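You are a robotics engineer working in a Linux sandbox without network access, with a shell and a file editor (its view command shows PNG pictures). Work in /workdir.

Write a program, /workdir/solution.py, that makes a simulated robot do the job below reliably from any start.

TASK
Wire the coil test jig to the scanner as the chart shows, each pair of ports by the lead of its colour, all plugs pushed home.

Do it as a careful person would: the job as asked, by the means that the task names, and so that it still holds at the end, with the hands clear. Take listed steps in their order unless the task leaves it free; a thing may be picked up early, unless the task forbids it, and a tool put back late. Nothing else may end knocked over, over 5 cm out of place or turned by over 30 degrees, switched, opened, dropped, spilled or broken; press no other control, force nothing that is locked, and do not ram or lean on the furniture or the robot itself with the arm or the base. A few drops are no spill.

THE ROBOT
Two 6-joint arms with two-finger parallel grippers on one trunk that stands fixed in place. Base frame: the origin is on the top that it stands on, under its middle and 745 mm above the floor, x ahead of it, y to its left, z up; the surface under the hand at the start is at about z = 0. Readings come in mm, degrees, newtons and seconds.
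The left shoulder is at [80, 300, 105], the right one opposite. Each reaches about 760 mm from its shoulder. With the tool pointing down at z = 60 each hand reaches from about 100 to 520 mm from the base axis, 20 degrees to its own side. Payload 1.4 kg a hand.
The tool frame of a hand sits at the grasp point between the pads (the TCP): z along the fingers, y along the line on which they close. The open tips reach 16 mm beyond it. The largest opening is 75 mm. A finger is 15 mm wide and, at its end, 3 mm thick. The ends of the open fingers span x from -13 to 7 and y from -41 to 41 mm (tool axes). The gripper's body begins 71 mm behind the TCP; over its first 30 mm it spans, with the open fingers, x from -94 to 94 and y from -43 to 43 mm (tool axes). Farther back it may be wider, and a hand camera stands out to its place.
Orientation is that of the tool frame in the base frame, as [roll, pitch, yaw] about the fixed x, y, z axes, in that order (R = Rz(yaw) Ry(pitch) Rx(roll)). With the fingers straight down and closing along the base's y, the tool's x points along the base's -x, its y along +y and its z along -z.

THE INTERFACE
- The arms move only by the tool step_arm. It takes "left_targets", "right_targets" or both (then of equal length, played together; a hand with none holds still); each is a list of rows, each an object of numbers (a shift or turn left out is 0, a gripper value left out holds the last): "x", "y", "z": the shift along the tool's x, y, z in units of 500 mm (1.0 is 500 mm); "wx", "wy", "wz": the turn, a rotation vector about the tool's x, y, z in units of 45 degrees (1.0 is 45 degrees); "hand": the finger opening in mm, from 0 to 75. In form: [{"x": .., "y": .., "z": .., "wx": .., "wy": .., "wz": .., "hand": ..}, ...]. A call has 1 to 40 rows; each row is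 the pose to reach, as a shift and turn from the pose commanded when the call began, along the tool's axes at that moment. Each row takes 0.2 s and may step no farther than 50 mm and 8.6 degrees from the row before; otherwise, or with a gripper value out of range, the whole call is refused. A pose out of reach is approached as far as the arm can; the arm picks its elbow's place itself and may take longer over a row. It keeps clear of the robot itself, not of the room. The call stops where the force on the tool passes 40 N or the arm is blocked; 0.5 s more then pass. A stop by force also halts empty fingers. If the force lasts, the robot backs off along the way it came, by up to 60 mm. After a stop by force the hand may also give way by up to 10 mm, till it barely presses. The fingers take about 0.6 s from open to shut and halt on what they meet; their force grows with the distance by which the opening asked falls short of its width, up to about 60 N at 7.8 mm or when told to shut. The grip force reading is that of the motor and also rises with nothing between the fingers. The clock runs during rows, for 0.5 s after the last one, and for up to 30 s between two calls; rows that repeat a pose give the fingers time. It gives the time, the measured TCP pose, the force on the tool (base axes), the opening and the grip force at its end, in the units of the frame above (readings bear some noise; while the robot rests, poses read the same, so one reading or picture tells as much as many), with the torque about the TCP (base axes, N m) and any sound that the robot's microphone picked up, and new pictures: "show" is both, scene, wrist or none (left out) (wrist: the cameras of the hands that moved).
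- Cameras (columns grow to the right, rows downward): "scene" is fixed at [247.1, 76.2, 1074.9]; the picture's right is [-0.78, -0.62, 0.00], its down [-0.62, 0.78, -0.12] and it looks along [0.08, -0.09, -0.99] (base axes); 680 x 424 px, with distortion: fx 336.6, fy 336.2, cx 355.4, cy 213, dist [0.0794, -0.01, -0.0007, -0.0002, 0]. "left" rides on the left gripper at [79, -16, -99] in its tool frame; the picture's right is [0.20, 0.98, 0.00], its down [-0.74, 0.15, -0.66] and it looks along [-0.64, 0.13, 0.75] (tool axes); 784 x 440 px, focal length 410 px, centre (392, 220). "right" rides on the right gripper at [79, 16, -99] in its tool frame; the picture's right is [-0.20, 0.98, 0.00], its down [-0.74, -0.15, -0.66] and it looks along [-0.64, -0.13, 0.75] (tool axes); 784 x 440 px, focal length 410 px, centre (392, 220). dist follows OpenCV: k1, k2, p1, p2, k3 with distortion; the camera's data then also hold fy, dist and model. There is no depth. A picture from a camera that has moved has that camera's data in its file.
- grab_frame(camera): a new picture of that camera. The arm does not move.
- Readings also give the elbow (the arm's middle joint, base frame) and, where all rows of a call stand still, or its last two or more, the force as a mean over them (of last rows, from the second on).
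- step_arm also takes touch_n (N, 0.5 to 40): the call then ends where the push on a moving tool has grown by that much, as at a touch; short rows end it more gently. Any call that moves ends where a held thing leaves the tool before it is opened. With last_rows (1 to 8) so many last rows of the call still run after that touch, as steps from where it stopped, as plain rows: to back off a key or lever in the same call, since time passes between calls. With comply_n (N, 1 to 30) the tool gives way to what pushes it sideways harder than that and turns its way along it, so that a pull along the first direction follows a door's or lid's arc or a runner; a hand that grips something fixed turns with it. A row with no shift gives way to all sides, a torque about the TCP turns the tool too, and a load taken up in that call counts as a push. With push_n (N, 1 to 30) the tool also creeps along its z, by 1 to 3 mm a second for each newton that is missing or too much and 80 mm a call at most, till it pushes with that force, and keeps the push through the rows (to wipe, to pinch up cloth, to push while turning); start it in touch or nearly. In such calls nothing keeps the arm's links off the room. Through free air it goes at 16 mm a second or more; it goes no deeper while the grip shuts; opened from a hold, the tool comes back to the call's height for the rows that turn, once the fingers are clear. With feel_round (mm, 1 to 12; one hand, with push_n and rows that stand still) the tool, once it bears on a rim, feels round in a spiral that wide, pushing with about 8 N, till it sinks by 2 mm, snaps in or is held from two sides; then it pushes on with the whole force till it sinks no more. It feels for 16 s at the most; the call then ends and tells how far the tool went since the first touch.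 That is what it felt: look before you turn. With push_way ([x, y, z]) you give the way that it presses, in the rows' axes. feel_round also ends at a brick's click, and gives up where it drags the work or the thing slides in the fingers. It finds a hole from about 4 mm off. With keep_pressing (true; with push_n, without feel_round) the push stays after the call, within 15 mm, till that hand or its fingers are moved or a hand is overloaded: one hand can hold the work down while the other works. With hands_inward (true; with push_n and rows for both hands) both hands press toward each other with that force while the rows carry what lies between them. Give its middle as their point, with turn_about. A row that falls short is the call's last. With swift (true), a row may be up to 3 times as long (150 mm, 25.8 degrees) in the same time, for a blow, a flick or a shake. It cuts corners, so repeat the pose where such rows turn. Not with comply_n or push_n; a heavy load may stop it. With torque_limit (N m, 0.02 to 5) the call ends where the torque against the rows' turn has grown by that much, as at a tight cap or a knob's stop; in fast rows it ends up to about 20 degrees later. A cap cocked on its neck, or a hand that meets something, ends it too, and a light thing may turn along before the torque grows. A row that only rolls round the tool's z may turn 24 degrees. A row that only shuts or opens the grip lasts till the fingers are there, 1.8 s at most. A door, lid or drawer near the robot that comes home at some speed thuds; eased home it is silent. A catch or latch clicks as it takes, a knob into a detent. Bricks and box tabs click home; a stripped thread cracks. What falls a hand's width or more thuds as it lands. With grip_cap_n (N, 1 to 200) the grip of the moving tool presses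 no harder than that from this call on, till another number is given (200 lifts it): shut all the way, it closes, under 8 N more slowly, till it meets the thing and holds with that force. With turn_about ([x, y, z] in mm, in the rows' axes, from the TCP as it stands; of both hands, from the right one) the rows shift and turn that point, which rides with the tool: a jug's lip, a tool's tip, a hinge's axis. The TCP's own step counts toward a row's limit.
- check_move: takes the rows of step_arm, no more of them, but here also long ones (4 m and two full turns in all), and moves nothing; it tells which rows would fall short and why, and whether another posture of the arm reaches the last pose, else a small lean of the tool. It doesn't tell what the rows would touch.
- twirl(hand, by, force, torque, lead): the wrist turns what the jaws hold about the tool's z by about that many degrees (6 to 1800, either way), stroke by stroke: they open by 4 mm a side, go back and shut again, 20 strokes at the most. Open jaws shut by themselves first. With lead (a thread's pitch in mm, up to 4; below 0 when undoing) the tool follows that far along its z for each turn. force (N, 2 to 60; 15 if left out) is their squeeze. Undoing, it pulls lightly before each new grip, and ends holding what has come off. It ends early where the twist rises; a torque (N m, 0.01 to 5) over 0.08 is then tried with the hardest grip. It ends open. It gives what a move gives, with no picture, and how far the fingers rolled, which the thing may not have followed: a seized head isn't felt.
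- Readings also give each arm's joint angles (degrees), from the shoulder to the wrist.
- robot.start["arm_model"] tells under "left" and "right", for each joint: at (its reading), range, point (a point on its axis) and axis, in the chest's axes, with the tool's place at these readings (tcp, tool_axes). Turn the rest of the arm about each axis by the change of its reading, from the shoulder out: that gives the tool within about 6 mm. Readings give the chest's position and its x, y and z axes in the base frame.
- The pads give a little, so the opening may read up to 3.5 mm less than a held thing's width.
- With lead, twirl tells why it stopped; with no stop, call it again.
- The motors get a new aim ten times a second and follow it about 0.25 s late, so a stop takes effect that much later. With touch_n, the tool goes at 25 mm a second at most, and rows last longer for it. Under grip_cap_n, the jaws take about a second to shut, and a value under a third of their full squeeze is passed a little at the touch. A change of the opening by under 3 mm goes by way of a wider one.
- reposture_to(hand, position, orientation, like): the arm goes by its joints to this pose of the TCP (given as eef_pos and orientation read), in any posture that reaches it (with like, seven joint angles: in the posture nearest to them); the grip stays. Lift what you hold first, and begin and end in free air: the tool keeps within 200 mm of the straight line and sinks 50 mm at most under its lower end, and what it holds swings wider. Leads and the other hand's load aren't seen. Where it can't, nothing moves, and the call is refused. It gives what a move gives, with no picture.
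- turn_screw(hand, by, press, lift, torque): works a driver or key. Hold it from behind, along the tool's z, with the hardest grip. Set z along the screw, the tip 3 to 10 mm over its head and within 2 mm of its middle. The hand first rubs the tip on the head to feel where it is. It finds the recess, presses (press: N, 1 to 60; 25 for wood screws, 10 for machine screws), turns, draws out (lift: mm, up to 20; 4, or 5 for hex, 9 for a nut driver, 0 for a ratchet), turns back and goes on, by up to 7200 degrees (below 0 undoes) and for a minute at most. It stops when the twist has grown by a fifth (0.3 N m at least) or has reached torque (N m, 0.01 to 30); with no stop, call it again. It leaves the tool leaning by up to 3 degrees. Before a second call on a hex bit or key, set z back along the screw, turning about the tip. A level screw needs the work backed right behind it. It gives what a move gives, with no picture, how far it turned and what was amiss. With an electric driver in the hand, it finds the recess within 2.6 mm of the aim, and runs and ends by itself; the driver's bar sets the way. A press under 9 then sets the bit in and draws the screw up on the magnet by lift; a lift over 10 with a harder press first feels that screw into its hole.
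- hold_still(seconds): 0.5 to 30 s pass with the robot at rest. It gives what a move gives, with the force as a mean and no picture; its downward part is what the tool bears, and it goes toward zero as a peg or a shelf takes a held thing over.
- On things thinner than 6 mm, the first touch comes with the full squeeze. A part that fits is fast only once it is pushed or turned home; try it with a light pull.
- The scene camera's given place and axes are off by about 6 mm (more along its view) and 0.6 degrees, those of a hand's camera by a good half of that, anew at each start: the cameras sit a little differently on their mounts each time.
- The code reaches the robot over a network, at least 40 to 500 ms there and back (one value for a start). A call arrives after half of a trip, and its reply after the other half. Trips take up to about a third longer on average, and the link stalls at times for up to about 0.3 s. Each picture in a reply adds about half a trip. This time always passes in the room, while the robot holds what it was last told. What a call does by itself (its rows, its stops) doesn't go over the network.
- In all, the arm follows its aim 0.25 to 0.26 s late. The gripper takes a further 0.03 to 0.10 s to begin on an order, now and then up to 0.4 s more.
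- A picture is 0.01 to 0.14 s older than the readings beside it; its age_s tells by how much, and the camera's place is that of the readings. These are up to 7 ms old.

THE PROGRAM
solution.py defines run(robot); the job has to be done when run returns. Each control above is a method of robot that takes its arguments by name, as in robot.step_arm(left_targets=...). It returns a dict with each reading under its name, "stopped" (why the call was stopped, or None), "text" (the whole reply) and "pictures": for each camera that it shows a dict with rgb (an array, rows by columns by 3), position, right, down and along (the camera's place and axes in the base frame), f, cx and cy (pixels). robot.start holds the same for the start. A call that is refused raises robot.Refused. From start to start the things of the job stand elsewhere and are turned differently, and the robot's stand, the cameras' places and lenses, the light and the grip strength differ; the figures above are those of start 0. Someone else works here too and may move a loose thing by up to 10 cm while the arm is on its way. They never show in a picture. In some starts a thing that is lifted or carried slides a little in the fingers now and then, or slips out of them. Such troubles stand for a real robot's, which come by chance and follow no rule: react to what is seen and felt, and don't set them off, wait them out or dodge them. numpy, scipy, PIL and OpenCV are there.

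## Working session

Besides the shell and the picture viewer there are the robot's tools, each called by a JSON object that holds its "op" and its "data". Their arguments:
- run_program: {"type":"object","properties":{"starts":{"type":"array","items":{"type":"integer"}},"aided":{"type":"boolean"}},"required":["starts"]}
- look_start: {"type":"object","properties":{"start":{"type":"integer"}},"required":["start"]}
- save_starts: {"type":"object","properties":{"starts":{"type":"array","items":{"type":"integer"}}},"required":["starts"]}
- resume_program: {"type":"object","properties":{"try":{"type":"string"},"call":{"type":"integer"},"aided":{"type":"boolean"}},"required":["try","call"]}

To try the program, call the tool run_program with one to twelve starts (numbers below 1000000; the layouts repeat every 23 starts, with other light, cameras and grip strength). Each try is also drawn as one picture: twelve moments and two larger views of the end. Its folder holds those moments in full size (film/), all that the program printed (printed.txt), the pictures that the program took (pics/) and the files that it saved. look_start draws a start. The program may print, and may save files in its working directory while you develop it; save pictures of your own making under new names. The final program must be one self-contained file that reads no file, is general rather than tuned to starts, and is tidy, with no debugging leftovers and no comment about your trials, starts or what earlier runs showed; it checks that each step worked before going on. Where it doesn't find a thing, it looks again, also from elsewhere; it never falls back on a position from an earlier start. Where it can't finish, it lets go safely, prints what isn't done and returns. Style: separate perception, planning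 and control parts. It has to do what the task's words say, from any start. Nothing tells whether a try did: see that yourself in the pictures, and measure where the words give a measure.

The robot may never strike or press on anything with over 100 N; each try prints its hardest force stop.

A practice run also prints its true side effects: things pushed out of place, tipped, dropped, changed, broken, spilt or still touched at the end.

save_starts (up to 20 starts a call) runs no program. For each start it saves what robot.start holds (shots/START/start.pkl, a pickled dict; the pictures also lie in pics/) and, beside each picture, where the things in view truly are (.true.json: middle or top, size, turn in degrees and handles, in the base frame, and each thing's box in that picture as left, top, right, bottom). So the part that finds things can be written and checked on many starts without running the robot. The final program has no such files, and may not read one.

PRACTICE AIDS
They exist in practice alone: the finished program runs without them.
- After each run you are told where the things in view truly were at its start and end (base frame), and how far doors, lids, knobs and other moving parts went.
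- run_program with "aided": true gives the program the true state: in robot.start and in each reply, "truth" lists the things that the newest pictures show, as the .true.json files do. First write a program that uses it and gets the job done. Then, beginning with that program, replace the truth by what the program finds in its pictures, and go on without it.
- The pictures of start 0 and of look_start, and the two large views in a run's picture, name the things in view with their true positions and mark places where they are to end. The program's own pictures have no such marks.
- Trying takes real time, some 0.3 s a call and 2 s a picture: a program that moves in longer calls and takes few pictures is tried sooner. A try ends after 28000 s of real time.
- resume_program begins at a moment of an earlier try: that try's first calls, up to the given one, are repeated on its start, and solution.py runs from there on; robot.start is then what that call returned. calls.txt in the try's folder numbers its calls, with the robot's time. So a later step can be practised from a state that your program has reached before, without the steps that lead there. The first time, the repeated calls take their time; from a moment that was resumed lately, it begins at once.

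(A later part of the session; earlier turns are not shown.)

View /workdir/v/a.png

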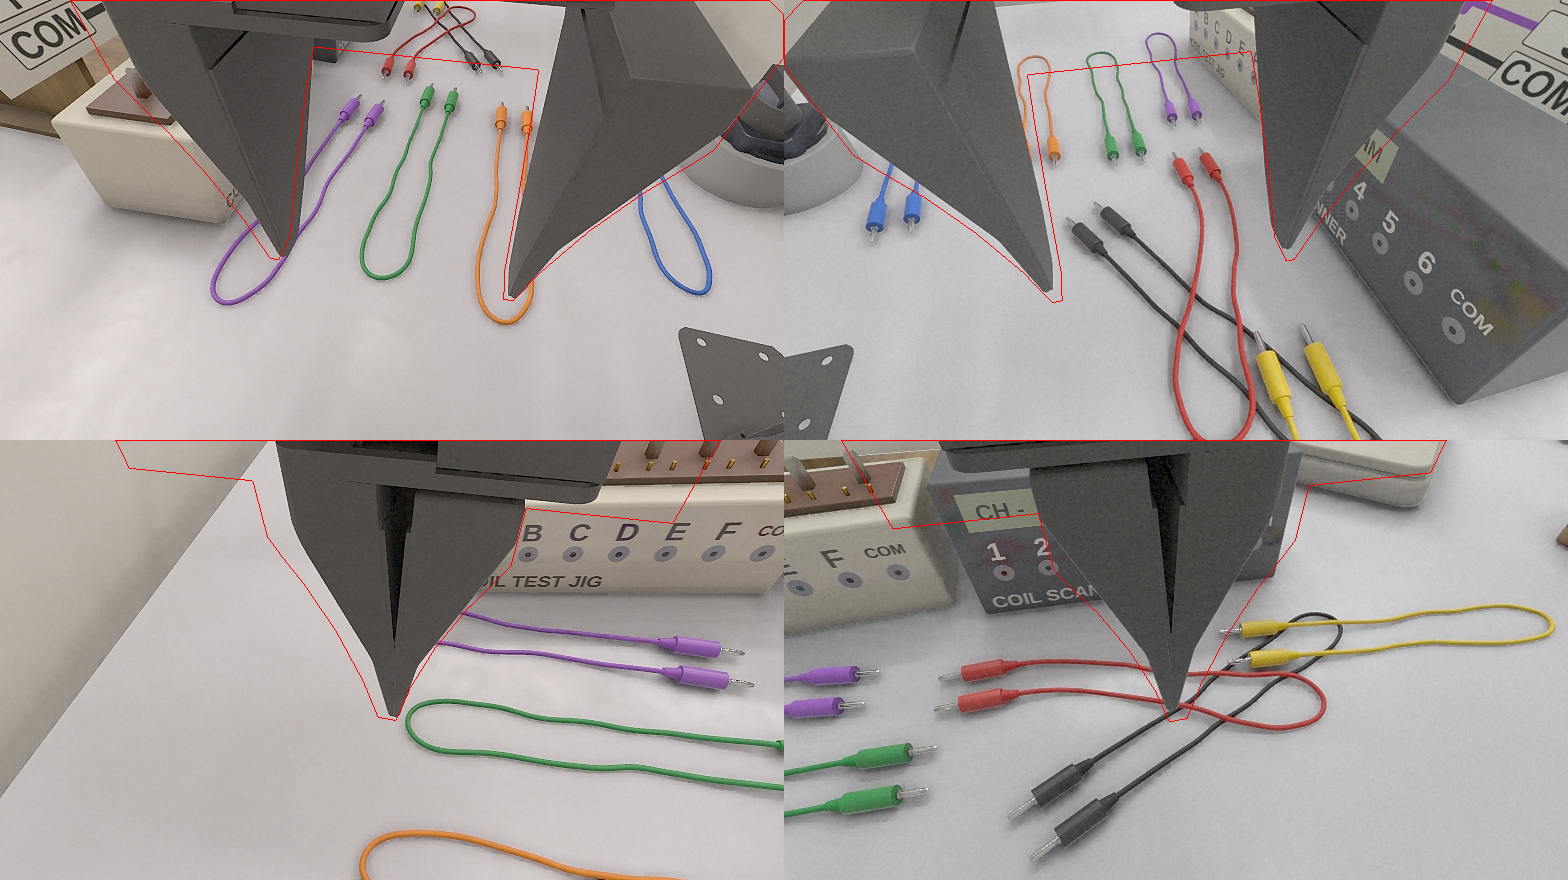

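```bash
cd /workdir; ls; ls p src runs; wc -l p/*.py src/*.py *.py; cat p/a_base.py
```

```text
base0.py
cams4.pkl
dev.py
g0.py
g1.py
g2.py
g3.py
g4.py
k0.py
k1.py
k2.py
k3.py
p
pics
runs
shots
solution.py
src
start0
t1.py
tools.py
v
p:
a_base.py
b_panel.py

runs:
003_start0
004_start1
005_start4
006_start4
007_start4
008_start4
009_start4
010_start4
011_start4
012_start4
013_start4
014_start4
015_start0
015_start1
015_start10
015_start12
015_start14
015_start16
015_start19
015_start2
015_start21
015_start3
015_start5
015_start7

src:
__pycache__
arm0.py
arm1.py
kin.py
rec.py
  182 p/a_base.py
  245 p/b_panel.py
   58 src/arm0.py
   33 src/arm1.py
   88 src/kin.py
   23 src/rec.py
   80 base0.py
   24 dev.py
   18 g0.py
   63 g1.py
   22 g2.py
   15 g3.py
   22 g4.py
   30 k0.py
   32 k1.py
    9 k2.py
   34 k3.py
   20 solution.py
   10 t1.py
   28 tools.py
 1036 total
"""Wires the coil test jig to the scanner as the wiring chart shows.

Parts: geometry, perception, planning, control and the job. Lengths are in mm, angles in
degrees and forces in N; places are in the base frame unless a name says otherwise.
"""
import itertools

import cv2
import numpy as np
from scipy.optimize import least_squares, linear_sum_assignment, minimize
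from scipy.spatial.transform import Rotation

cv2.setNumThreads(1)

HANDS = ("left", "right")
SIDE = {"left": 1, "right": -1}

# A plug, along its axis from the middle of the barrel toward the pin.
BARREL_RADIUS, BARREL_HALF = 6.2, 14.5
CONE_END, PIN_END = -24.5, 31.5

# A front panel. Its frame lies in the middle port, with x into the box and z up.
PORT_HEIGHT, PORT_PITCH, PORT_COUNT = 42.0, 34.0, 7
PORTS = np.array([[0.0, PORT_PITCH * (3 - k), 0.0] for k in range(PORT_COUNT)])
LABEL_RISE = 19.5
BOX_HALF_WIDTH, BOX_DEPTH = 130.0, 105.0
BOX_HEIGHT = {"jig": 88.0, "scanner": 115.0}

# The gripper, in its tool frame. The toe is the corner of the fingertip that the camera sees.
TOE = np.array([7.0, 0.0, 15.0])
FINGER_SECTIONS = [(15, -4, 3), (-3, -19, 7), (-22, -38, 13), (-36, -56, 19), (-45, -75, 24), (-49, -94, 26), (-71, -94, 26)]
"""Sections of a finger: z, the x of its front edge and its thickness. The rear edge is straight."""


class Trouble(Exception):
    """A step did not work; the job may try it again in another way."""


# ---------------------------------------------------------------------------------------------
# Geometry
# ---------------------------------------------------------------------------------------------

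UP = np.array([0.0, 0.0, 1.0])


def unit(vector):
    return np.asarray(vector, float) / np.linalg.norm(vector)


def turn(vector):
    return Rotation.from_rotvec(vector, degrees=True).as_matrix()


def turn_vector(matrix):
    return Rotation.from_matrix(matrix).as_rotvec(degrees=True)


def wrap(angle):
    return (angle + 180) % 360 - 180


def heading_of(direction):
    return np.degrees(np.arctan2(direction[1], direction[0]))


def tool_axes(heading, tilt, roll=0.0):
    """Fingers tilted forward from straight down, facing a heading and rolled about it."""
    return Rotation.from_euler("ZXY", [heading, roll, 180 - tilt], degrees=True).as_matrix()


class Pose:
    """A rigid frame: origin p and axes R (columns). Calling it maps points out of the frame."""

    def __init__(self, p=(0, 0, 0), R=None):
        self.p = np.array(p, float)
        self.R = np.eye(3) if R is None else np.array(R, float)

    @staticmethod
    def level(x, y, z, heading):
        return Pose((x, y, z), turn([0, 0, heading]))

    @staticmethod
    def placing(own_point, at, R):
        """The frame with axes R that has one of its own points at a given place."""
        return Pose(np.asarray(at, float) - R @ own_point, R)

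    @property
    def heading(self):
        return heading_of(self.R[:, 0])

    def __matmul__(self, other):
        return Pose(self.p + self.R @ other.p, self.R @ other.R)

    def __call__(self, points):
        return np.asarray(points, float) @ self.R.T + self.p

    def inv(self):
        return Pose(-self.R.T @ self.p, self.R.T)

    def shifted(self, by):
        return Pose(self.p + by, self.R)

    def nudged(self, change):
        """Shifted and turned by six numbers, along and about its own axes."""
        return self @ Pose(change[:3], turn(change[3:]))

    def steps_to(self, other, length, angle):
        """Evenly spaced poses up to the other one, at most so far apart."""
        shift, swing = other.p - self.p, turn_vector(self.R.T @ other.R)
        count = int(np.ceil(max(np.linalg.norm(shift) / length, np.linalg.norm(swing) / angle, 1e-6)))
        shares = np.arange(1, count + 1) / count
        return [Pose(self.p + s * shift, self.R @ R) for s, R in zip(shares, turn(np.outer(shares, swing)))]


class Chain:
    """Kinematics of one arm, from the model that the robot reports."""

    def __init__(self, model, chest):
        self.used = [j for j, axis in enumerate(model["axis"]) if np.any(axis)]
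        self.at, self.limits, points, axes = (np.array(model[key], float)[self.used] for key in ("at", "range", "point", "axis"))
        self.axes = axes / np.linalg.norm(axes, axis=1, keepdims=True)
        self.points = points + chest
        self.tool = Pose(np.add(model["tcp"], chest), Rotation.from_matrix(np.transpose(model["tool_axes"])).as_matrix())

    def frames(self, q):
        """The tool's pose, each joint's axis and a point on each axis."""
        R, p = np.eye(3), np.zeros(3)
        axes, points = np.empty((6, 3)), np.empty((6, 3))
        for j, swing in enumerate(turn(self.axes * (q - self.at)[:, None])):
            axes[j], points[j] = R @ self.axes[j], R @ self.points[j] + p
            R = R @ swing
            p = points[j] - R @ self.points[j]
        return Pose(p, R) @ self.tool, axes, points

    def forward(self, q):
        return self.frames(q)[0]

    def jacobian(self, q, own_point=(0, 0, 0)):
        """Shift of a point of the tool, and the tool's turn, for each degree of each joint."""
        tool, axes, points = self.frames(q)
        return np.vstack([np.radians(np.cross(axes, tool(own_point) - points)).T, axes.T])

    def inverse(self, pose, seed):
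        """Joint angles for a pose, or None where there are none near the seed."""
        q = np.array(seed, float)
        for _ in range(25):
            now, axes, points = self.frames(q)
            miss = np.r_[pose.p - now.p, 3 * turn_vector(pose.R @ now.R.T)]
            if np.abs(miss).max() < 0.01:
                return q
            J = np.vstack([np.radians(np.cross(axes, now.p - points)).T, 3 * axes.T])
            step = np.linalg.solve(J.T @ J + 1e-3 * np.eye(6), J.T @ miss)
            q += step / max(1.0, np.abs(step).max() / 30)
        return None

    def margin(self, q):
        """How far the joints are from their limits."""
        return -np.inf if q is None else min((q - self.limits[:, 0]).min(), (self.limits[:, 1] - q).min())


class ArmModel:
    """Where hand and camera truly are: the chain with calibrated joint offsets and camera mount."""

    def __init__(self, chain, mount):
        self.chain, self.given_mount = chain, mount
        self.set_errors(np.zeros(12))

    def set_errors(self, errors):
        self.errors, self.offsets, self.mount = errors, errors[:6], self.given_mount.nudged(errors[6:])

    def tool(self, q):
        return self.chain.forward(q + self.offsets)

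    def joints(self, tool, seed):
        q = self.chain.inverse(tool, seed + self.offsets)
        return None if q is None else q - self.offsets


def finger_corners(opening, side):
    """Corners of one finger in the tool frame, section by section."""
    return np.array([[[x, side * (opening / 2 + y), z] for x in (TOE[0], front) for y in (0, thickness)]
                     for z, front, thickness in FINGER_SECTIONS])
```

```bash
cd /workdir; cat p/b_panel.py; cat dev.py tools.py t1.py src/rec.py
```

```text
from a_base import *


# ---------------------------------------------------------------------------------------------
# Perception: views
# ---------------------------------------------------------------------------------------------

class View:
    """A hand camera's picture with the state of its arm."""

    def __init__(self, picture, model, q, opening):
        self.rgb, self.model, self.q, self.opening = np.asarray(picture["rgb"]), model, q, opening
        self.K = np.array([[picture["f"], 0, picture["cx"] - 0.5], [0, picture.get("fy", picture["f"]), picture["cy"] - 0.5], [0, 0, 1]])
        if np.any(picture.get("dist", 0)):
            self.rgb = cv2.undistort(self.rgb, self.K, np.array(picture["dist"], float))
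        self.grey = cv2.cvtColor(self.rgb, cv2.COLOR_RGB2GRAY)
        self.place()

    def place(self):
        """Takes over the present calibration."""
        self.tool = self.model.tool(self.q)
        self.camera = self.tool @ self.model.mount
        self.to_camera = self.camera.inv()

    def pixels(self, points):
        seen = self.to_camera(points)
        return seen[..., :2] / np.maximum(seen[..., 2:], 1.0) * self.K[[0, 1], [0, 1]] + self.K[:2, 2]

    def on_level(self, pixels, height):
        """Where the rays through pixels meet a level plane; rays that miss it end far away."""
        rays = np.c_[pixels, np.ones(len(pixels))] @ np.linalg.inv(self.K).T @ self.camera.R.T
        return self.camera.p + rays * ((self.camera.p[2] - height) / np.maximum(-rays[:, 2:], 1e-3))

    def sheet(self, image, corner, across, down, size):
        """The image on a plane whose pixel (u, v) lies at corner + u * across + v * down; 0 where unseen."""
        H = self.K @ np.column_stack([self.to_camera.R @ across, self.to_camera.R @ down, self.to_camera(corner)])
        flat = cv2.warpPerspective(image, H, size, flags=cv2.INTER_LINEAR | cv2.WARP_INVERSE_MAP)
        flat[H[2, 0] * np.arange(size[0]) + H[2, 1] * np.arange(size[1])[:, None] + H[2, 2] < 1] = 0
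        return flat

    def outline(self, solids):
        """Mask of convex solids, each given by its corners."""
        mask = np.zeros(self.grey.shape, np.uint8)
        for corners in solids:
            seen = self.to_camera(corners)
            ahead, behind = seen[seen[:, 2] >= 5], seen[seen[:, 2] < 5]
            if len(ahead):
                cuts = [a + (b - a) * (a[2] - 5) / (a[2] - b[2]) for a in ahead for b in behind]
                hull = cv2.convexHull(self.pixels(self.camera(np.array(list(ahead) + cuts))).astype(np.float32))
                cv2.fillConvexPoly(mask, np.round(hull * 8).astype(np.int32), 1, shift=3)
        return mask

    def fingers(self, margin=3):
        """Mask of what the gripper hides."""
        solids = []
        for side in (1, -1):
            sections = finger_corners(self.opening, side)
            solids += [self.tool(np.vstack(pair)) for pair in zip(sections, sections[1:])]
        solids.append(self.tool(list(itertools.product((-94, 12), (-48, 48), (-64, -90)))))
        return cv2.dilate(self.outline(solids), np.ones((2 * margin + 1,) * 2, np.uint8))


def sample(image, pixels):
    """Interpolated values of an image at an array of pixels; 0 outside."""
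    spots = np.asarray(pixels, np.float32).reshape(-1, pixels.shape[-2], 2)
    return cv2.remap(image, spots, None, cv2.INTER_LINEAR).reshape(pixels.shape[:-1] + image.shape[2:])


def summit(scores):
    """Height and place, finer than a pixel, of the top of a score map; no height if it is on the edge."""
    _, height, _, (u, v) = cv2.minMaxLoc(scores)
    if not (0 < u < scores.shape[1] - 1 and 0 < v < scores.shape[0] - 1):
        return 0.0, np.array([u, v], float)
    rows = scores[v, u - 1:u + 2], scores[v - 1:v + 2, u]
    return height, np.array([u, v]) + [0.5 * (a - c) / min(a - 2 * b + c, -1e-9) for a, b, c in rows]


def local_peaks(scores, floor, spacing, most):
    """The highest local maxima of a map over a floor, as rows of (u, v)."""
    v, u = np.nonzero((scores > floor) & (scores >= cv2.dilate(scores, np.ones((spacing, spacing), np.uint8))))
    return np.c_[u, v][np.argsort(-scores[v, u])[:most]]


# ---------------------------------------------------------------------------------------------
# Perception: the two front panels and the calibration of the arms
# ---------------------------------------------------------------------------------------------

class Face:
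    """A view's picture laid flat on the plane of a panel."""

    def __init__(self, view, pose, scale, half_width, half_height):
        self.scale, self.middle = scale, np.array([half_width, half_height]) * scale
        plane = pose([0, half_width, half_height]), -pose.R[:, 1] / scale, -pose.R[:, 2] / scale
        size = tuple(int(2 * m + 1) for m in self.middle)
        self.grey = view.sheet(view.grey.astype(np.float32), *plane, size)
        self.seen = view.sheet(1 - view.fingers(), *plane, size).astype(np.float32)

    def spot(self, points):
        return self.middle - np.asarray(points)[..., 1:] * self.scale

    def point(self, spots):
        return np.insert((self.middle - spots) / self.scale, 0, 0.0, axis=-1)

    def patch(self, point, half, image=None):
        size = 2 * int(half * self.scale) + 1
        return cv2.getRectSubPix(self.grey if image is None else image, (size, size), tuple(self.spot(point)))

    def shows(self, point, half):
        return self.patch(point, half, self.seen).mean() > 0.93

    def match(self, template, near, reach):
        """How well and where a template fits best within reach of a point."""
        scores = cv2.matchTemplate(self.patch(near, (len(template) // 2) / self.scale + reach), template, cv2.TM_CCOEFF_NORMED)
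        height, spot = summit(scores)
        return height, self.point(self.spot(near) + spot - len(scores) // 2)


def ring_template(name, scale):
    """A port as it looks on the light jig or the dark scanner."""
    half = int(10 * scale)
    radius = np.hypot(*np.mgrid[-half:half + 1, -half:half + 1])
    ring, hole = (np.clip(r * scale - radius + 0.5, 0, 1) for r in (7.3, 2.2))
    return cv2.GaussianBlur((-ring - 0.7 * hole if name == "jig" else ring - hole).astype(np.float32), (0, 0), 0.4 * scale)


def find_port_row(view, name):
    """Pixels of a box's ports from left to right, if the view shows all of them."""
    plane = Pose((view.camera.p[0] + 270, view.camera.p[1], PORT_HEIGHT))
    face = Face(view, plane, 2.0, 430, 90)
    scores = np.zeros_like(face.grey)
    for size in (0.68, 0.82, 1.0, 1.2):
        template = ring_template(name, face.scale * size)
        half = len(template) // 2
        scores = np.maximum(scores, np.pad(cv2.matchTemplate(face.grey, template, cv2.TM_CCOEFF_NORMED), half))
    spots = local_peaks(scores * face.seen, 0.62, 15, 60)
    best, row = 0.0, None
    for first, last in itertools.permutations(spots, 2):
        step = (last - first) / (PORT_COUNT - 1)
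        if 0.6 < step[0] / (PORT_PITCH * face.scale) < 1.35 and abs(step[1]) < 0.25 * step[0]:
            misses = np.abs(first + np.outer(range(PORT_COUNT), step) - spots[:, None]) / (step[0] * np.array([0.25, 0.04]))
            misses = misses.max(axis=2)
            found = spots[misses.argmin(axis=0)]
            height = scores[found[:, 1], found[:, 0]].mean()
            if misses.min(axis=0).max() < 1 and height > max(best, 0.75):
                best, row = height, found
    return None if row is None else view.pixels(plane(face.point(row)))


class Panel:
    """The front of a box: where it stands, and marks (ports and lettering) by which it is found again."""

    MARK_HALF, SCALE = 10, 3.0

    def __init__(self, name, view, row):
        self.name = name
        self.pose = Pose.level(view.camera.p[0] + 270, view.camera.p[1], PORT_HEIGHT, 0)
        self.pose = self.fit(view, PORTS, row, freedom=(300, 300, 15, 3, 3, 20))[0]
        self.marks = self.face = None

    def fit(self, view, points, pixels, freedom=(30, 30, 2, 0.5, 0.5, 6), start=None):
        """The pose that brings points of the panel to their pixels, and each point's miss."""
        start = start or self.pose
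        level = Pose.level(*start.p[:2], PORT_HEIGHT, start.heading)
        misses = lambda change: view.pixels(level.nudged(change)(points)) - pixels
        change = least_squares(lambda x: np.r_[misses(x).ravel(), 0.4 * x / freedom], np.zeros(6), loss="soft_l1", f_scale=0.6).x
        return level.nudged(change), np.linalg.norm(misses(change), axis=1)

    def centre_rings(self, view, pose):
        """The ports that a view shows, and their exact pixels."""
        face = Face(view, pose, self.SCALE, 150, 50)
        template = ring_template(self.name, self.SCALE)
        matches = [face.match(template, port, 4) for port in PORTS]
        good = [height > 0.8 and face.shows(point, 8) for height, point in matches]
        return PORTS[good], view.pixels(pose([point for _, point in matches]))[good]

    def learn(self, view):
        """Takes the look of the marks from a view that shows the whole panel."""
        pose = self.fit(view, *self.centre_rings(view, self.pose), freedom=(30, 30, 2, 0.1, 0.1, 6))[0]
        self.face = Face(view, pose, self.SCALE, 150, 50)
        title = np.array([[0, y, -27.0] for y in range(110, -30, -17)])
        places = np.vstack([PORTS + [0, 0, LABEL_RISE], PORTS, title])
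        patches = [self.face.patch(place, self.MARK_HALF) for place in places]
        lively = 0.3 * np.median([patch.std() for patch in patches[:PORT_COUNT]])
        self.marks = [(place, patch) for place, patch in zip(places, patches)
                      if patch.std() > lively and self.face.shows(place, self.MARK_HALF)]

    def match_marks(self, view, pose, reach):
        """The marks that are seen near where a pose puts them, and their pixels."""
        face = Face(view, pose, self.SCALE, 150, 50)
        points, seen = [], []
        for place, template in self.marks:
            height, point = face.match(template, place, reach)
            if height > 0.78 and face.shows(point, self.MARK_HALF - 2):
                points.append(place)
                seen.append(point)
        return np.reshape(points, (-1, 3)), view.pixels(pose(np.reshape(seen, (-1, 3))))

    def vote_shift(self, view, pose, reach):
        """The pose, shifted in its plane to where most of the lettering fits."""
        face = Face(view, pose, 1.5, 125 + reach, 65)
        votes = 0
        for place, template in self.marks:
            if place[2] != 0:
                small = cv2.resize(template, (31, 31), interpolation=cv2.INTER_AREA)
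                area = cv2.getRectSubPix(face.grey, (31 + 3 * reach, 31 + 60), tuple(face.spot(place)))
                scores = np.clip(cv2.matchTemplate(area, small, cv2.TM_CCOEFF_NORMED) - 0.5, 0, 1) ** 2
                votes = votes + cv2.dilate(scores, np.ones((7, 13), np.uint8))
        spot = summit(cv2.GaussianBlur(votes, (0, 0), 2))[1]
        return pose @ Pose(np.r_[0, (np.array(votes.shape[::-1]) // 2 - spot) / face.scale])

    def follow(self, view, pose):
        """The panel's pose with the marks and pixels that show it, starting from a close guess; or None."""
        for reach in (7, 2):
            points, pixels = self.match_marks(view, pose, reach)
            if len(points) < 4:
                return None
            pose, misses = self.fit(view, points, pixels, start=pose)
        points, pixels = points[misses < 1.2], pixels[misses < 1.2]
        if len(points) < 5 or np.count_nonzero(points[:, 2]) < 3 or np.ptp(points[:, 1]) < 1.5 * PORT_PITCH:
            return None
        return pose, points, pixels

    def search(self, view, widely):
        """Like follow, from where the panel was; widely, also from other distances and headings."""
        changes = [(0, 0)] + widely * list(itertools.product((0, -25, 25, -50, 50, -75, 75, -100, 100), (0, -15, 15)))[1:]
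        best = None
        for depth, heading in changes:
            guess = self.pose.nudged(np.array([depth, 0, 0, 0, 0, heading]))
            found = self.follow(view, self.vote_shift(view, guess, 120 if widely else 16))
            if found and (not best or len(found[1]) > len(best[1])):
                best = found
            if best and len(best[1]) >= 10:
                break
        return best if best and len(best[1]) >= (7 if widely else 5) else None

    def locate(self, view, widely=False):
        """Brings the pose up to date from a view; tells whether the panel was found."""
        found = self.search(view, False) or (widely and self.search(view, True))
        if found:
            self.pose = found[0]
        return bool(found)

    def corners(self, margin=0.0):
        sizes = (0, BOX_DEPTH), (-BOX_HALF_WIDTH, BOX_HALF_WIDTH), (-PORT_HEIGHT, BOX_HEIGHT[self.name] - PORT_HEIGHT)
        return self.pose(list(itertools.product(*[(low - margin, high + margin) for low, high in sizes])))
import sys; sys.path[:0]=['/workdir/p','/workdir']
from tools import *
from a_base import *
import b_panel
np.set_printoptions(suppress=True,linewidth=220,precision=2)
SURV=[0,1,2,3,5,7,10,12,14,16,19,21]
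def rpose(r,h): return Pose(r[h+'_eef_pos'],Rotation.from_euler('xyz',r[h+'_orientation'],degrees=True).as_matrix())
def views(run,ids=None,models=None):
    L=read(run); st=L[0][2]; V={}
    if 'arm_model' not in st: st['arm_model']=load(int(run.split('start')[1])%23)['arm_model']
    if models is None:
        models={}
        for h in HANDS:
            p=st['pictures'][h]; C=Pose(p['position'],Rotation.from_matrix(np.array([p['right'],p['down'],p['along']]).T).as_matrix())
            models[h]=ArmModel(Chain(st['arm_model'][h],np.array([0,0,105.])),rpose(st,h).inv()@C)
    for i,(n,k,r) in enumerate(L):
        if 'left_eef_pos' in r: last=r
        if ids is not None and i not in ids: continue
        for h,p in (r.get('pictures') or {}).items():
            if h in HANDS:
                m=models[h]; q=m.chain.inverse(rpose(last,h),np.array(last[h+'_joint angles'])[m.chain.used])
                V[i,h]=b_panel.View(p,m,q,last[h+'_grip_width'])
    return V,models,L
def up(im): return np.ascontiguousarray(im[::-1,::-1])
import pickle, json, numpy as np, cv2
def load(s): return pickle.load(open(f'/workdir/shots/{s}/start.pkl','rb'))
def truth(s): return json.load(open(f'/workdir/shots/{s}/pics/000_scene.true.json'))['things']
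def save(name,rgb): cv2.imwrite(f'/workdir/v/{name}.png',np.ascontiguousarray(rgb[...,::-1]))
def grid(ims,n):
    h=max(i.shape[0] for i in ims); w=max(i.shape[1] for i in ims)
    rows=(len(ims)+n-1)//n
    out=np.zeros((rows*h,n*w,3),np.uint8)
    for k,i in enumerate(ims):
        out[k//n*h:k//n*h+i.shape[0],k%n*w:k%n*w+i.shape[1]]=i
    return out
def pic(run,n,c):
    im=cv2.imread(f'/workdir/runs/{run}/pics/{n:03d}_{c}.png')[...,::-1]
    return im if c=='scene' else im[::-1,::-1]
def zoom(im,x0,y0,x1,y1,k): return cv2.resize(np.ascontiguousarray(im[y0:y1,x0:x1]),None,fx=k,fy=k,interpolation=cv2.INTER_CUBIC)
def gam(im,g=0.6): return (255*(im/255.)**g).astype(np.uint8)
import sys; sys.path.insert(0,'/workdir/src')
from rec import read
def sheet(run,ids=None,cams=('left','right'),k=1,crop=None,n=3,name='a'):
    L=read(run); ims=[]
    for i,(nm,kw,o) in enumerate(L):
        if ids is not None and i not in ids: continue
        for c,p in (o.get('pictures') or {}).items():
            if c in cams and (i or ids):
                im=p['rgb'] if c=='scene' else p['rgb'][::-1,::-1]
                if crop: im=im[crop[1]:crop[3],crop[0]:crop[2]]
                im=cv2.resize(np.ascontiguousarray(im),None,fx=k,fy=k,interpolation=cv2.INTER_AREA if k<1 else cv2.INTER_CUBIC); cv2.putText(im,f'{i}{c[0]}',(5,20),0,.7,(255,0,255),2); ims.append(im)
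    save(name,grid(ims,n))
from dev import *
from b_panel import *
import time
for s in SURV:
    V,M,L=views(f'015_start{s}'); t=time.time()
    print(s,[(i,h[0],n[0]) for (i,h),v in V.items() if i<8 for n in ('jig','scanner') if find_port_row(v,n) is not None],round(time.time()-t,1))
ims=[]
for k in ((1,'left'),(1,'right'),(3,'left'),(3,'right')):
    v=V[k]; im=gam(v.rgb).copy(); c,_=cv2.findContours(v.fingers(0),cv2.RETR_LIST,cv2.CHAIN_APPROX_NONE); cv2.drawContours(im,c,-1,(255,0,0),1); ims.append(up(im))
save('a',grid(ims,2))
import pickle, numpy as np
np.set_printoptions(suppress=True,linewidth=200)
class Rec:
    """Development only: records every call and reply."""
    def __init__(s,robot):
        s._r=robot; s.start=robot.start; s.Refused=robot.Refused; s.f=open('log.pkl','wb'); s.n=0; s.put('start',{},robot.start)
    def put(s,name,k,o):
        import cv2
        o=dict(o)
        if o.get('pictures'): o['pictures']={c:{**p,'rgb':cv2.imencode('.png',p['rgb'])[1]} for c,p in o['pictures'].items()}
        pickle.dump((name,k,o),s.f); s.f.flush(); s.n+=1
    def __getattr__(s,name):
        def call(**k):
            o=getattr(s._r,name)(**k); s.put(name,k,o); return o
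        return call
def read(run):
    import cv2
    f=open(f'/workdir/runs/{run}/log.pkl','rb'); L=[]
    while True:
        try: n,k,o=pickle.load(f)
        except Exception: return L
        for p in (o.get('pictures') or {}).values(): p['rgb']=cv2.imdecode(p['rgb'],-1)
        L.append((n,k,o))
```

```bash
cd /workdir; cat src/arm0.py src/arm1.py; cat solution.py; cat runs/015_start0/printed.txt | head -50; ls runs/014*; ls runs/015_start0 runs/015_start0/pics
```

```text
from kin import *
class Arm:
    def __init__(self, robot, hand):
        self.robot, self.hand = robot, hand
        self.chain = Chain(robot.start["arm_model"][hand], np.array(robot.start["chest position"]))
        self.play = np.array([0.5, 1.05, 1.15, 1.1, 0.8, 0.7])
        self.note(robot.start)
        self.command = self.pose
    def note(self, reply):
        self.reply = reply
        self.pose = Pose(reply[self.hand + "_eef_pos"], Rot.from_euler("xyz", reply[self.hand + "_orientation"], degrees=True).as_matrix())
        rough = np.array(reply[self.hand + "_joint angles"])[self.chain.used]
        q = self.chain.inverse(self.pose, rough)
        self.q = rough if q is None else q
        self.width = reply[self.hand + "_grip_width"]
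        self.force = np.array(reply[self.hand + "_contact_force"])
    def send(self, poses, opening=None, **options):
        rows = []
        for pose in poses:
            step = self.command.inv() @ pose
            row = dict(zip(("x", "y", "z", "wx", "wy", "wz"), np.r_[step.p / 500, rotvec(step.R) / 45].tolist()))
            if opening is not None: row["hand"] = float(opening)
            rows.append(row)
        reply = self.robot.step_arm(**{self.hand + "_targets": rows}, **options)
        self.command = poses[-1]
        self.note(reply)
        return reply
    def sync(self):
        self.note(self.robot.reposture_to(hand=self.hand, position=self.pose.p.tolist(), orientation=Rot.from_matrix(self.pose.R).as_euler('xyz',degrees=True).tolist()) if not setattr(self,'command',self.pose) else None)
    def move(self, *goals, opening=None, pace=30, rest=1, **options):
        way, last = [], self.pose
        for goal in goals:
            n = int(np.ceil(max(np.linalg.norm(goal.p - last.p) / pace, np.linalg.norm(rotvec(last.R.T @ goal.R)) / 6, 1e-3)))
            way += [last.towards(goal, (i + 1) / n) for i in range(n)]
            last = goal
        q, aims = self.q, []
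        for pose in way:
            nq = self.chain.inverse(pose, q)
            assert self.chain.margin(nq)>0, ('unreachable',pose.p,nq)
            lead = self.play * np.clip((nq - q) / 0.1, -1, 1)
            aims.append(self.chain.forward(nq + lead)); q = nq
        out=[]; last=self.command
        for a in aims:
            n = int(np.ceil(max(np.linalg.norm(a.p - last.p) / 48, np.linalg.norm(rotvec(last.R.T @ a.R)) / 8.4, 1e-3)))
            out += [last.towards(a,(i+1)/n) for i in range(n)]; last=a
        r = self.send(out + [out[-1]] * rest, opening, **options)
        print(self.hand, r['clock'], 'goal',goal.p.round(1),'err', (self.pose.p - goal.p).round(1), rotvec(self.pose.R @ goal.R.T).round(1), 'dq',(self.q-q).round(2),'F', self.force, 'w',self.width, r['stopped'])
        return r
def true_pose(a): return a.chain.forward(a.q+a.off)
def tmove(a,*goals,**k):
    gs=[];q=a.q
    for g in goals:
        q=a.chain.inverse(g,q+a.off)-a.off; gs.append(a.chain.forward(q))
    return a.move(*gs,**k)
def at(point,yaw,tilt,tool=(0,0,9),roll=0):
    R=tool_axes(yaw,tilt,roll); return Pose(np.array(point)-R@np.array(tool,float),R)
def show(a,r):
    t=true_pose(a); print('   tip',t([0,0,16]).round(1),'F',a.force,'w',a.width,r[a.hand+'_grip_force'],r['stopped'],[l for l in r['text'].split('\n') if not l.startswith(('left_','right_','chest','clock'))])
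from arm0 import *
KP=np.radians([80,80,80,10,10,10])
def tipjac(a,tip,q=None):
    t,ax,pt=a.chain.frames(a.q if q is None else q)
    return np.vstack([np.radians(np.cross(ax,t(tip)-pt)).T,ax.T])
def give(a,tip,F): return np.degrees(tipjac(a,tip)[:3].T@np.array(F,float))/1000/KP
def aimq(a): return a.chain.inverse(a.command,a.q)
def sendq(a,qs,n=2,**k):
    poses=[]; last=a.command
    for q in qs:
        g=a.chain.forward(q); m=int(np.ceil(max(np.linalg.norm(g.p-last.p)/45,np.linalg.norm(rotvec(last.R.T@g.R))/8,1e-3)))
        poses+=[last.towards(g,(i+1)/m) for i in range(m)]; last=g
    return a.send(poses+[last]*n,**k)
def settle(a,tip,target,R,tol=0.5,tries=10,log=True,**k):
    """tip point to target; x loose"""
    extra=np.zeros(6); r=None; lastsign=np.zeros(6)
    for it in range(tries):
        e=target-a.pose(tip); w=rotvec(R@a.pose.R.T)
        if log: print('     settle',it,e.round(2),w.round(1))
        if np.hypot(e[1],e[2])<tol and abs(e[0])<1.2 and np.abs(w).max()<1.5: break
        J=tipjac(a,tip)
        W=np.array([0.4,1,1,.6,.6,.6])
        A=J*W[:,None]; b=np.r_[e,w]*W
        dq=np.linalg.solve(A.T@A+0.3*np.eye(6),A.T@b)
        act=np.abs(dq)*np.linalg.norm(A,axis=0)>0.25
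        dq[:]=0; dq[act]=np.linalg.solve(A[:,act].T@A[:,act]+0.1*np.eye(act.sum()),A[:,act].T@b)
        s=np.sign(dq); old=aimq(a); lead=old-a.q
        loaded=(s==lastsign)&(s!=0)
        new=np.where(loaded,old+dq,a.q+dq+s*a.play*0.8)
        new=np.where(act,new,a.q+0.3*np.clip(lead,-a.play,a.play))
        lastsign=s
        r=sendq(a,[new],n=2,**k)
    return r
import sys,time; sys.path.insert(0,'/workdir/src')
from arm0 import *
from rec import Rec
def both(robot,A,goals,opening):
    rows={}
    n=max(int(np.ceil(max(np.linalg.norm(g.p-A[h].command.p)/45,np.linalg.norm(rotvec(A[h].command.R.T@g.R))/8,1))) for h,g in goals.items())
    for h,g in goals.items():
        a=A[h]; out=[]
        for i in list(range(1,n+1))+[n]:
            s=a.command.inv()@a.command.towards(g,i/n)
            out.append(dict(zip(("x","y","z","wx","wy","wz","hand"),np.r_[s.p/500,rotvec(s.R)/45,opening].tolist())))
        rows[h+'_targets']=out; a.command=g
    t=time.time(); r=robot.step_arm(**rows,show='wrist')
    for h in goals: A[h].note(r)
    print('%.1f %.1f'%(t%10000,time.time()-t),r['clock'],r['stopped'],[(A[h].pose.p-g.p).round().tolist() for h,g in goals.items()])
def run(robot):
    robot=Rec(robot)
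    A={h:Arm(robot,h) for h in HANDS}
    for x,y,z,yaw,tilt,roll,op in [(280,300,160,-90,5,0,75),(230,200,150,-60,0,0,75),(250,200,150,0,0,0,0),(290,160,190,0,35,0,0),(300,300,190,-35,35,0,0),(350,130,150,20,35,0,0),(330,190,170,0,35,-25,0),(330,170,280,-15,60,0,0),(380,140,300,-10,55,0,0)]:
        both(robot,A,{h:Pose((x,s*y,z),tool_axes(s*yaw,tilt,s*roll)) for h,s in zip(HANDS,(1,-1))},op)
1372.6 7.1 3.3 None [[5.0, 3.0, 2.0], [5.0, -1.0, 1.0]]
1379.7 6.1 5.3 None [[-2.0, 2.0, 1.0], [-2.0, -2.0, 1.0]]
1385.8 6.1 8.1 None [[-7.0, 0.0, -1.0], [-8.0, -1.0, -1.0]]
1391.9 5.1 10.3 None [[-1.0, 1.0, 1.0], [-3.0, -0.0, -0.0]]
1397.0 5.7 12.4 None [[-2.0, 2.0, -5.0], [1.0, -2.0, -4.0]]
1402.7 6.5 15.0 None [[-2.0, 1.0, -3.0], [-2.0, 1.0, -1.0]]
1409.2 4.2 17.0 None [[0.0, 1.0, -1.0], [1.0, -3.0, 1.0]]
1413.3 5.3 19.2 None [[0.0, -1.0, -10.0], [-0.0, 2.0, -10.0]]
1418.6 5.0 20.8 None [[0.0, 2.0, -3.0], [1.0, -1.0, -2.0]]
calls.txt
film
film.png
log.pkl
pics
printed.txt
solution.py
runs/015_start0:
calls.txt
film
film.png
log.pkl
pics
printed.txt
solution.py

runs/015_start0/pics:
000_left.json
000_left.png
000_right.json
000_right.png
000_scene.json
000_scene.png
001_left.json
001_left.png
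001_right.json
001_right.png
002_left.json
002_left.png
002_right.json
002_right.png
004_left.json
004_left.png
004_right.json
004_right.png
005_left.json
005_left.png
005_right.json
005_right.png
006_left.json
006_left.png
006_right.json
006_right.png
008_left.json
008_left.png
008_right.json
008_right.png
009_left.json
009_left.png
009_right.json
009_right.png
010_left.json
010_left.png
010_right.json
010_right.png
012_left.json
012_left.png
012_right.json
012_right.png
```

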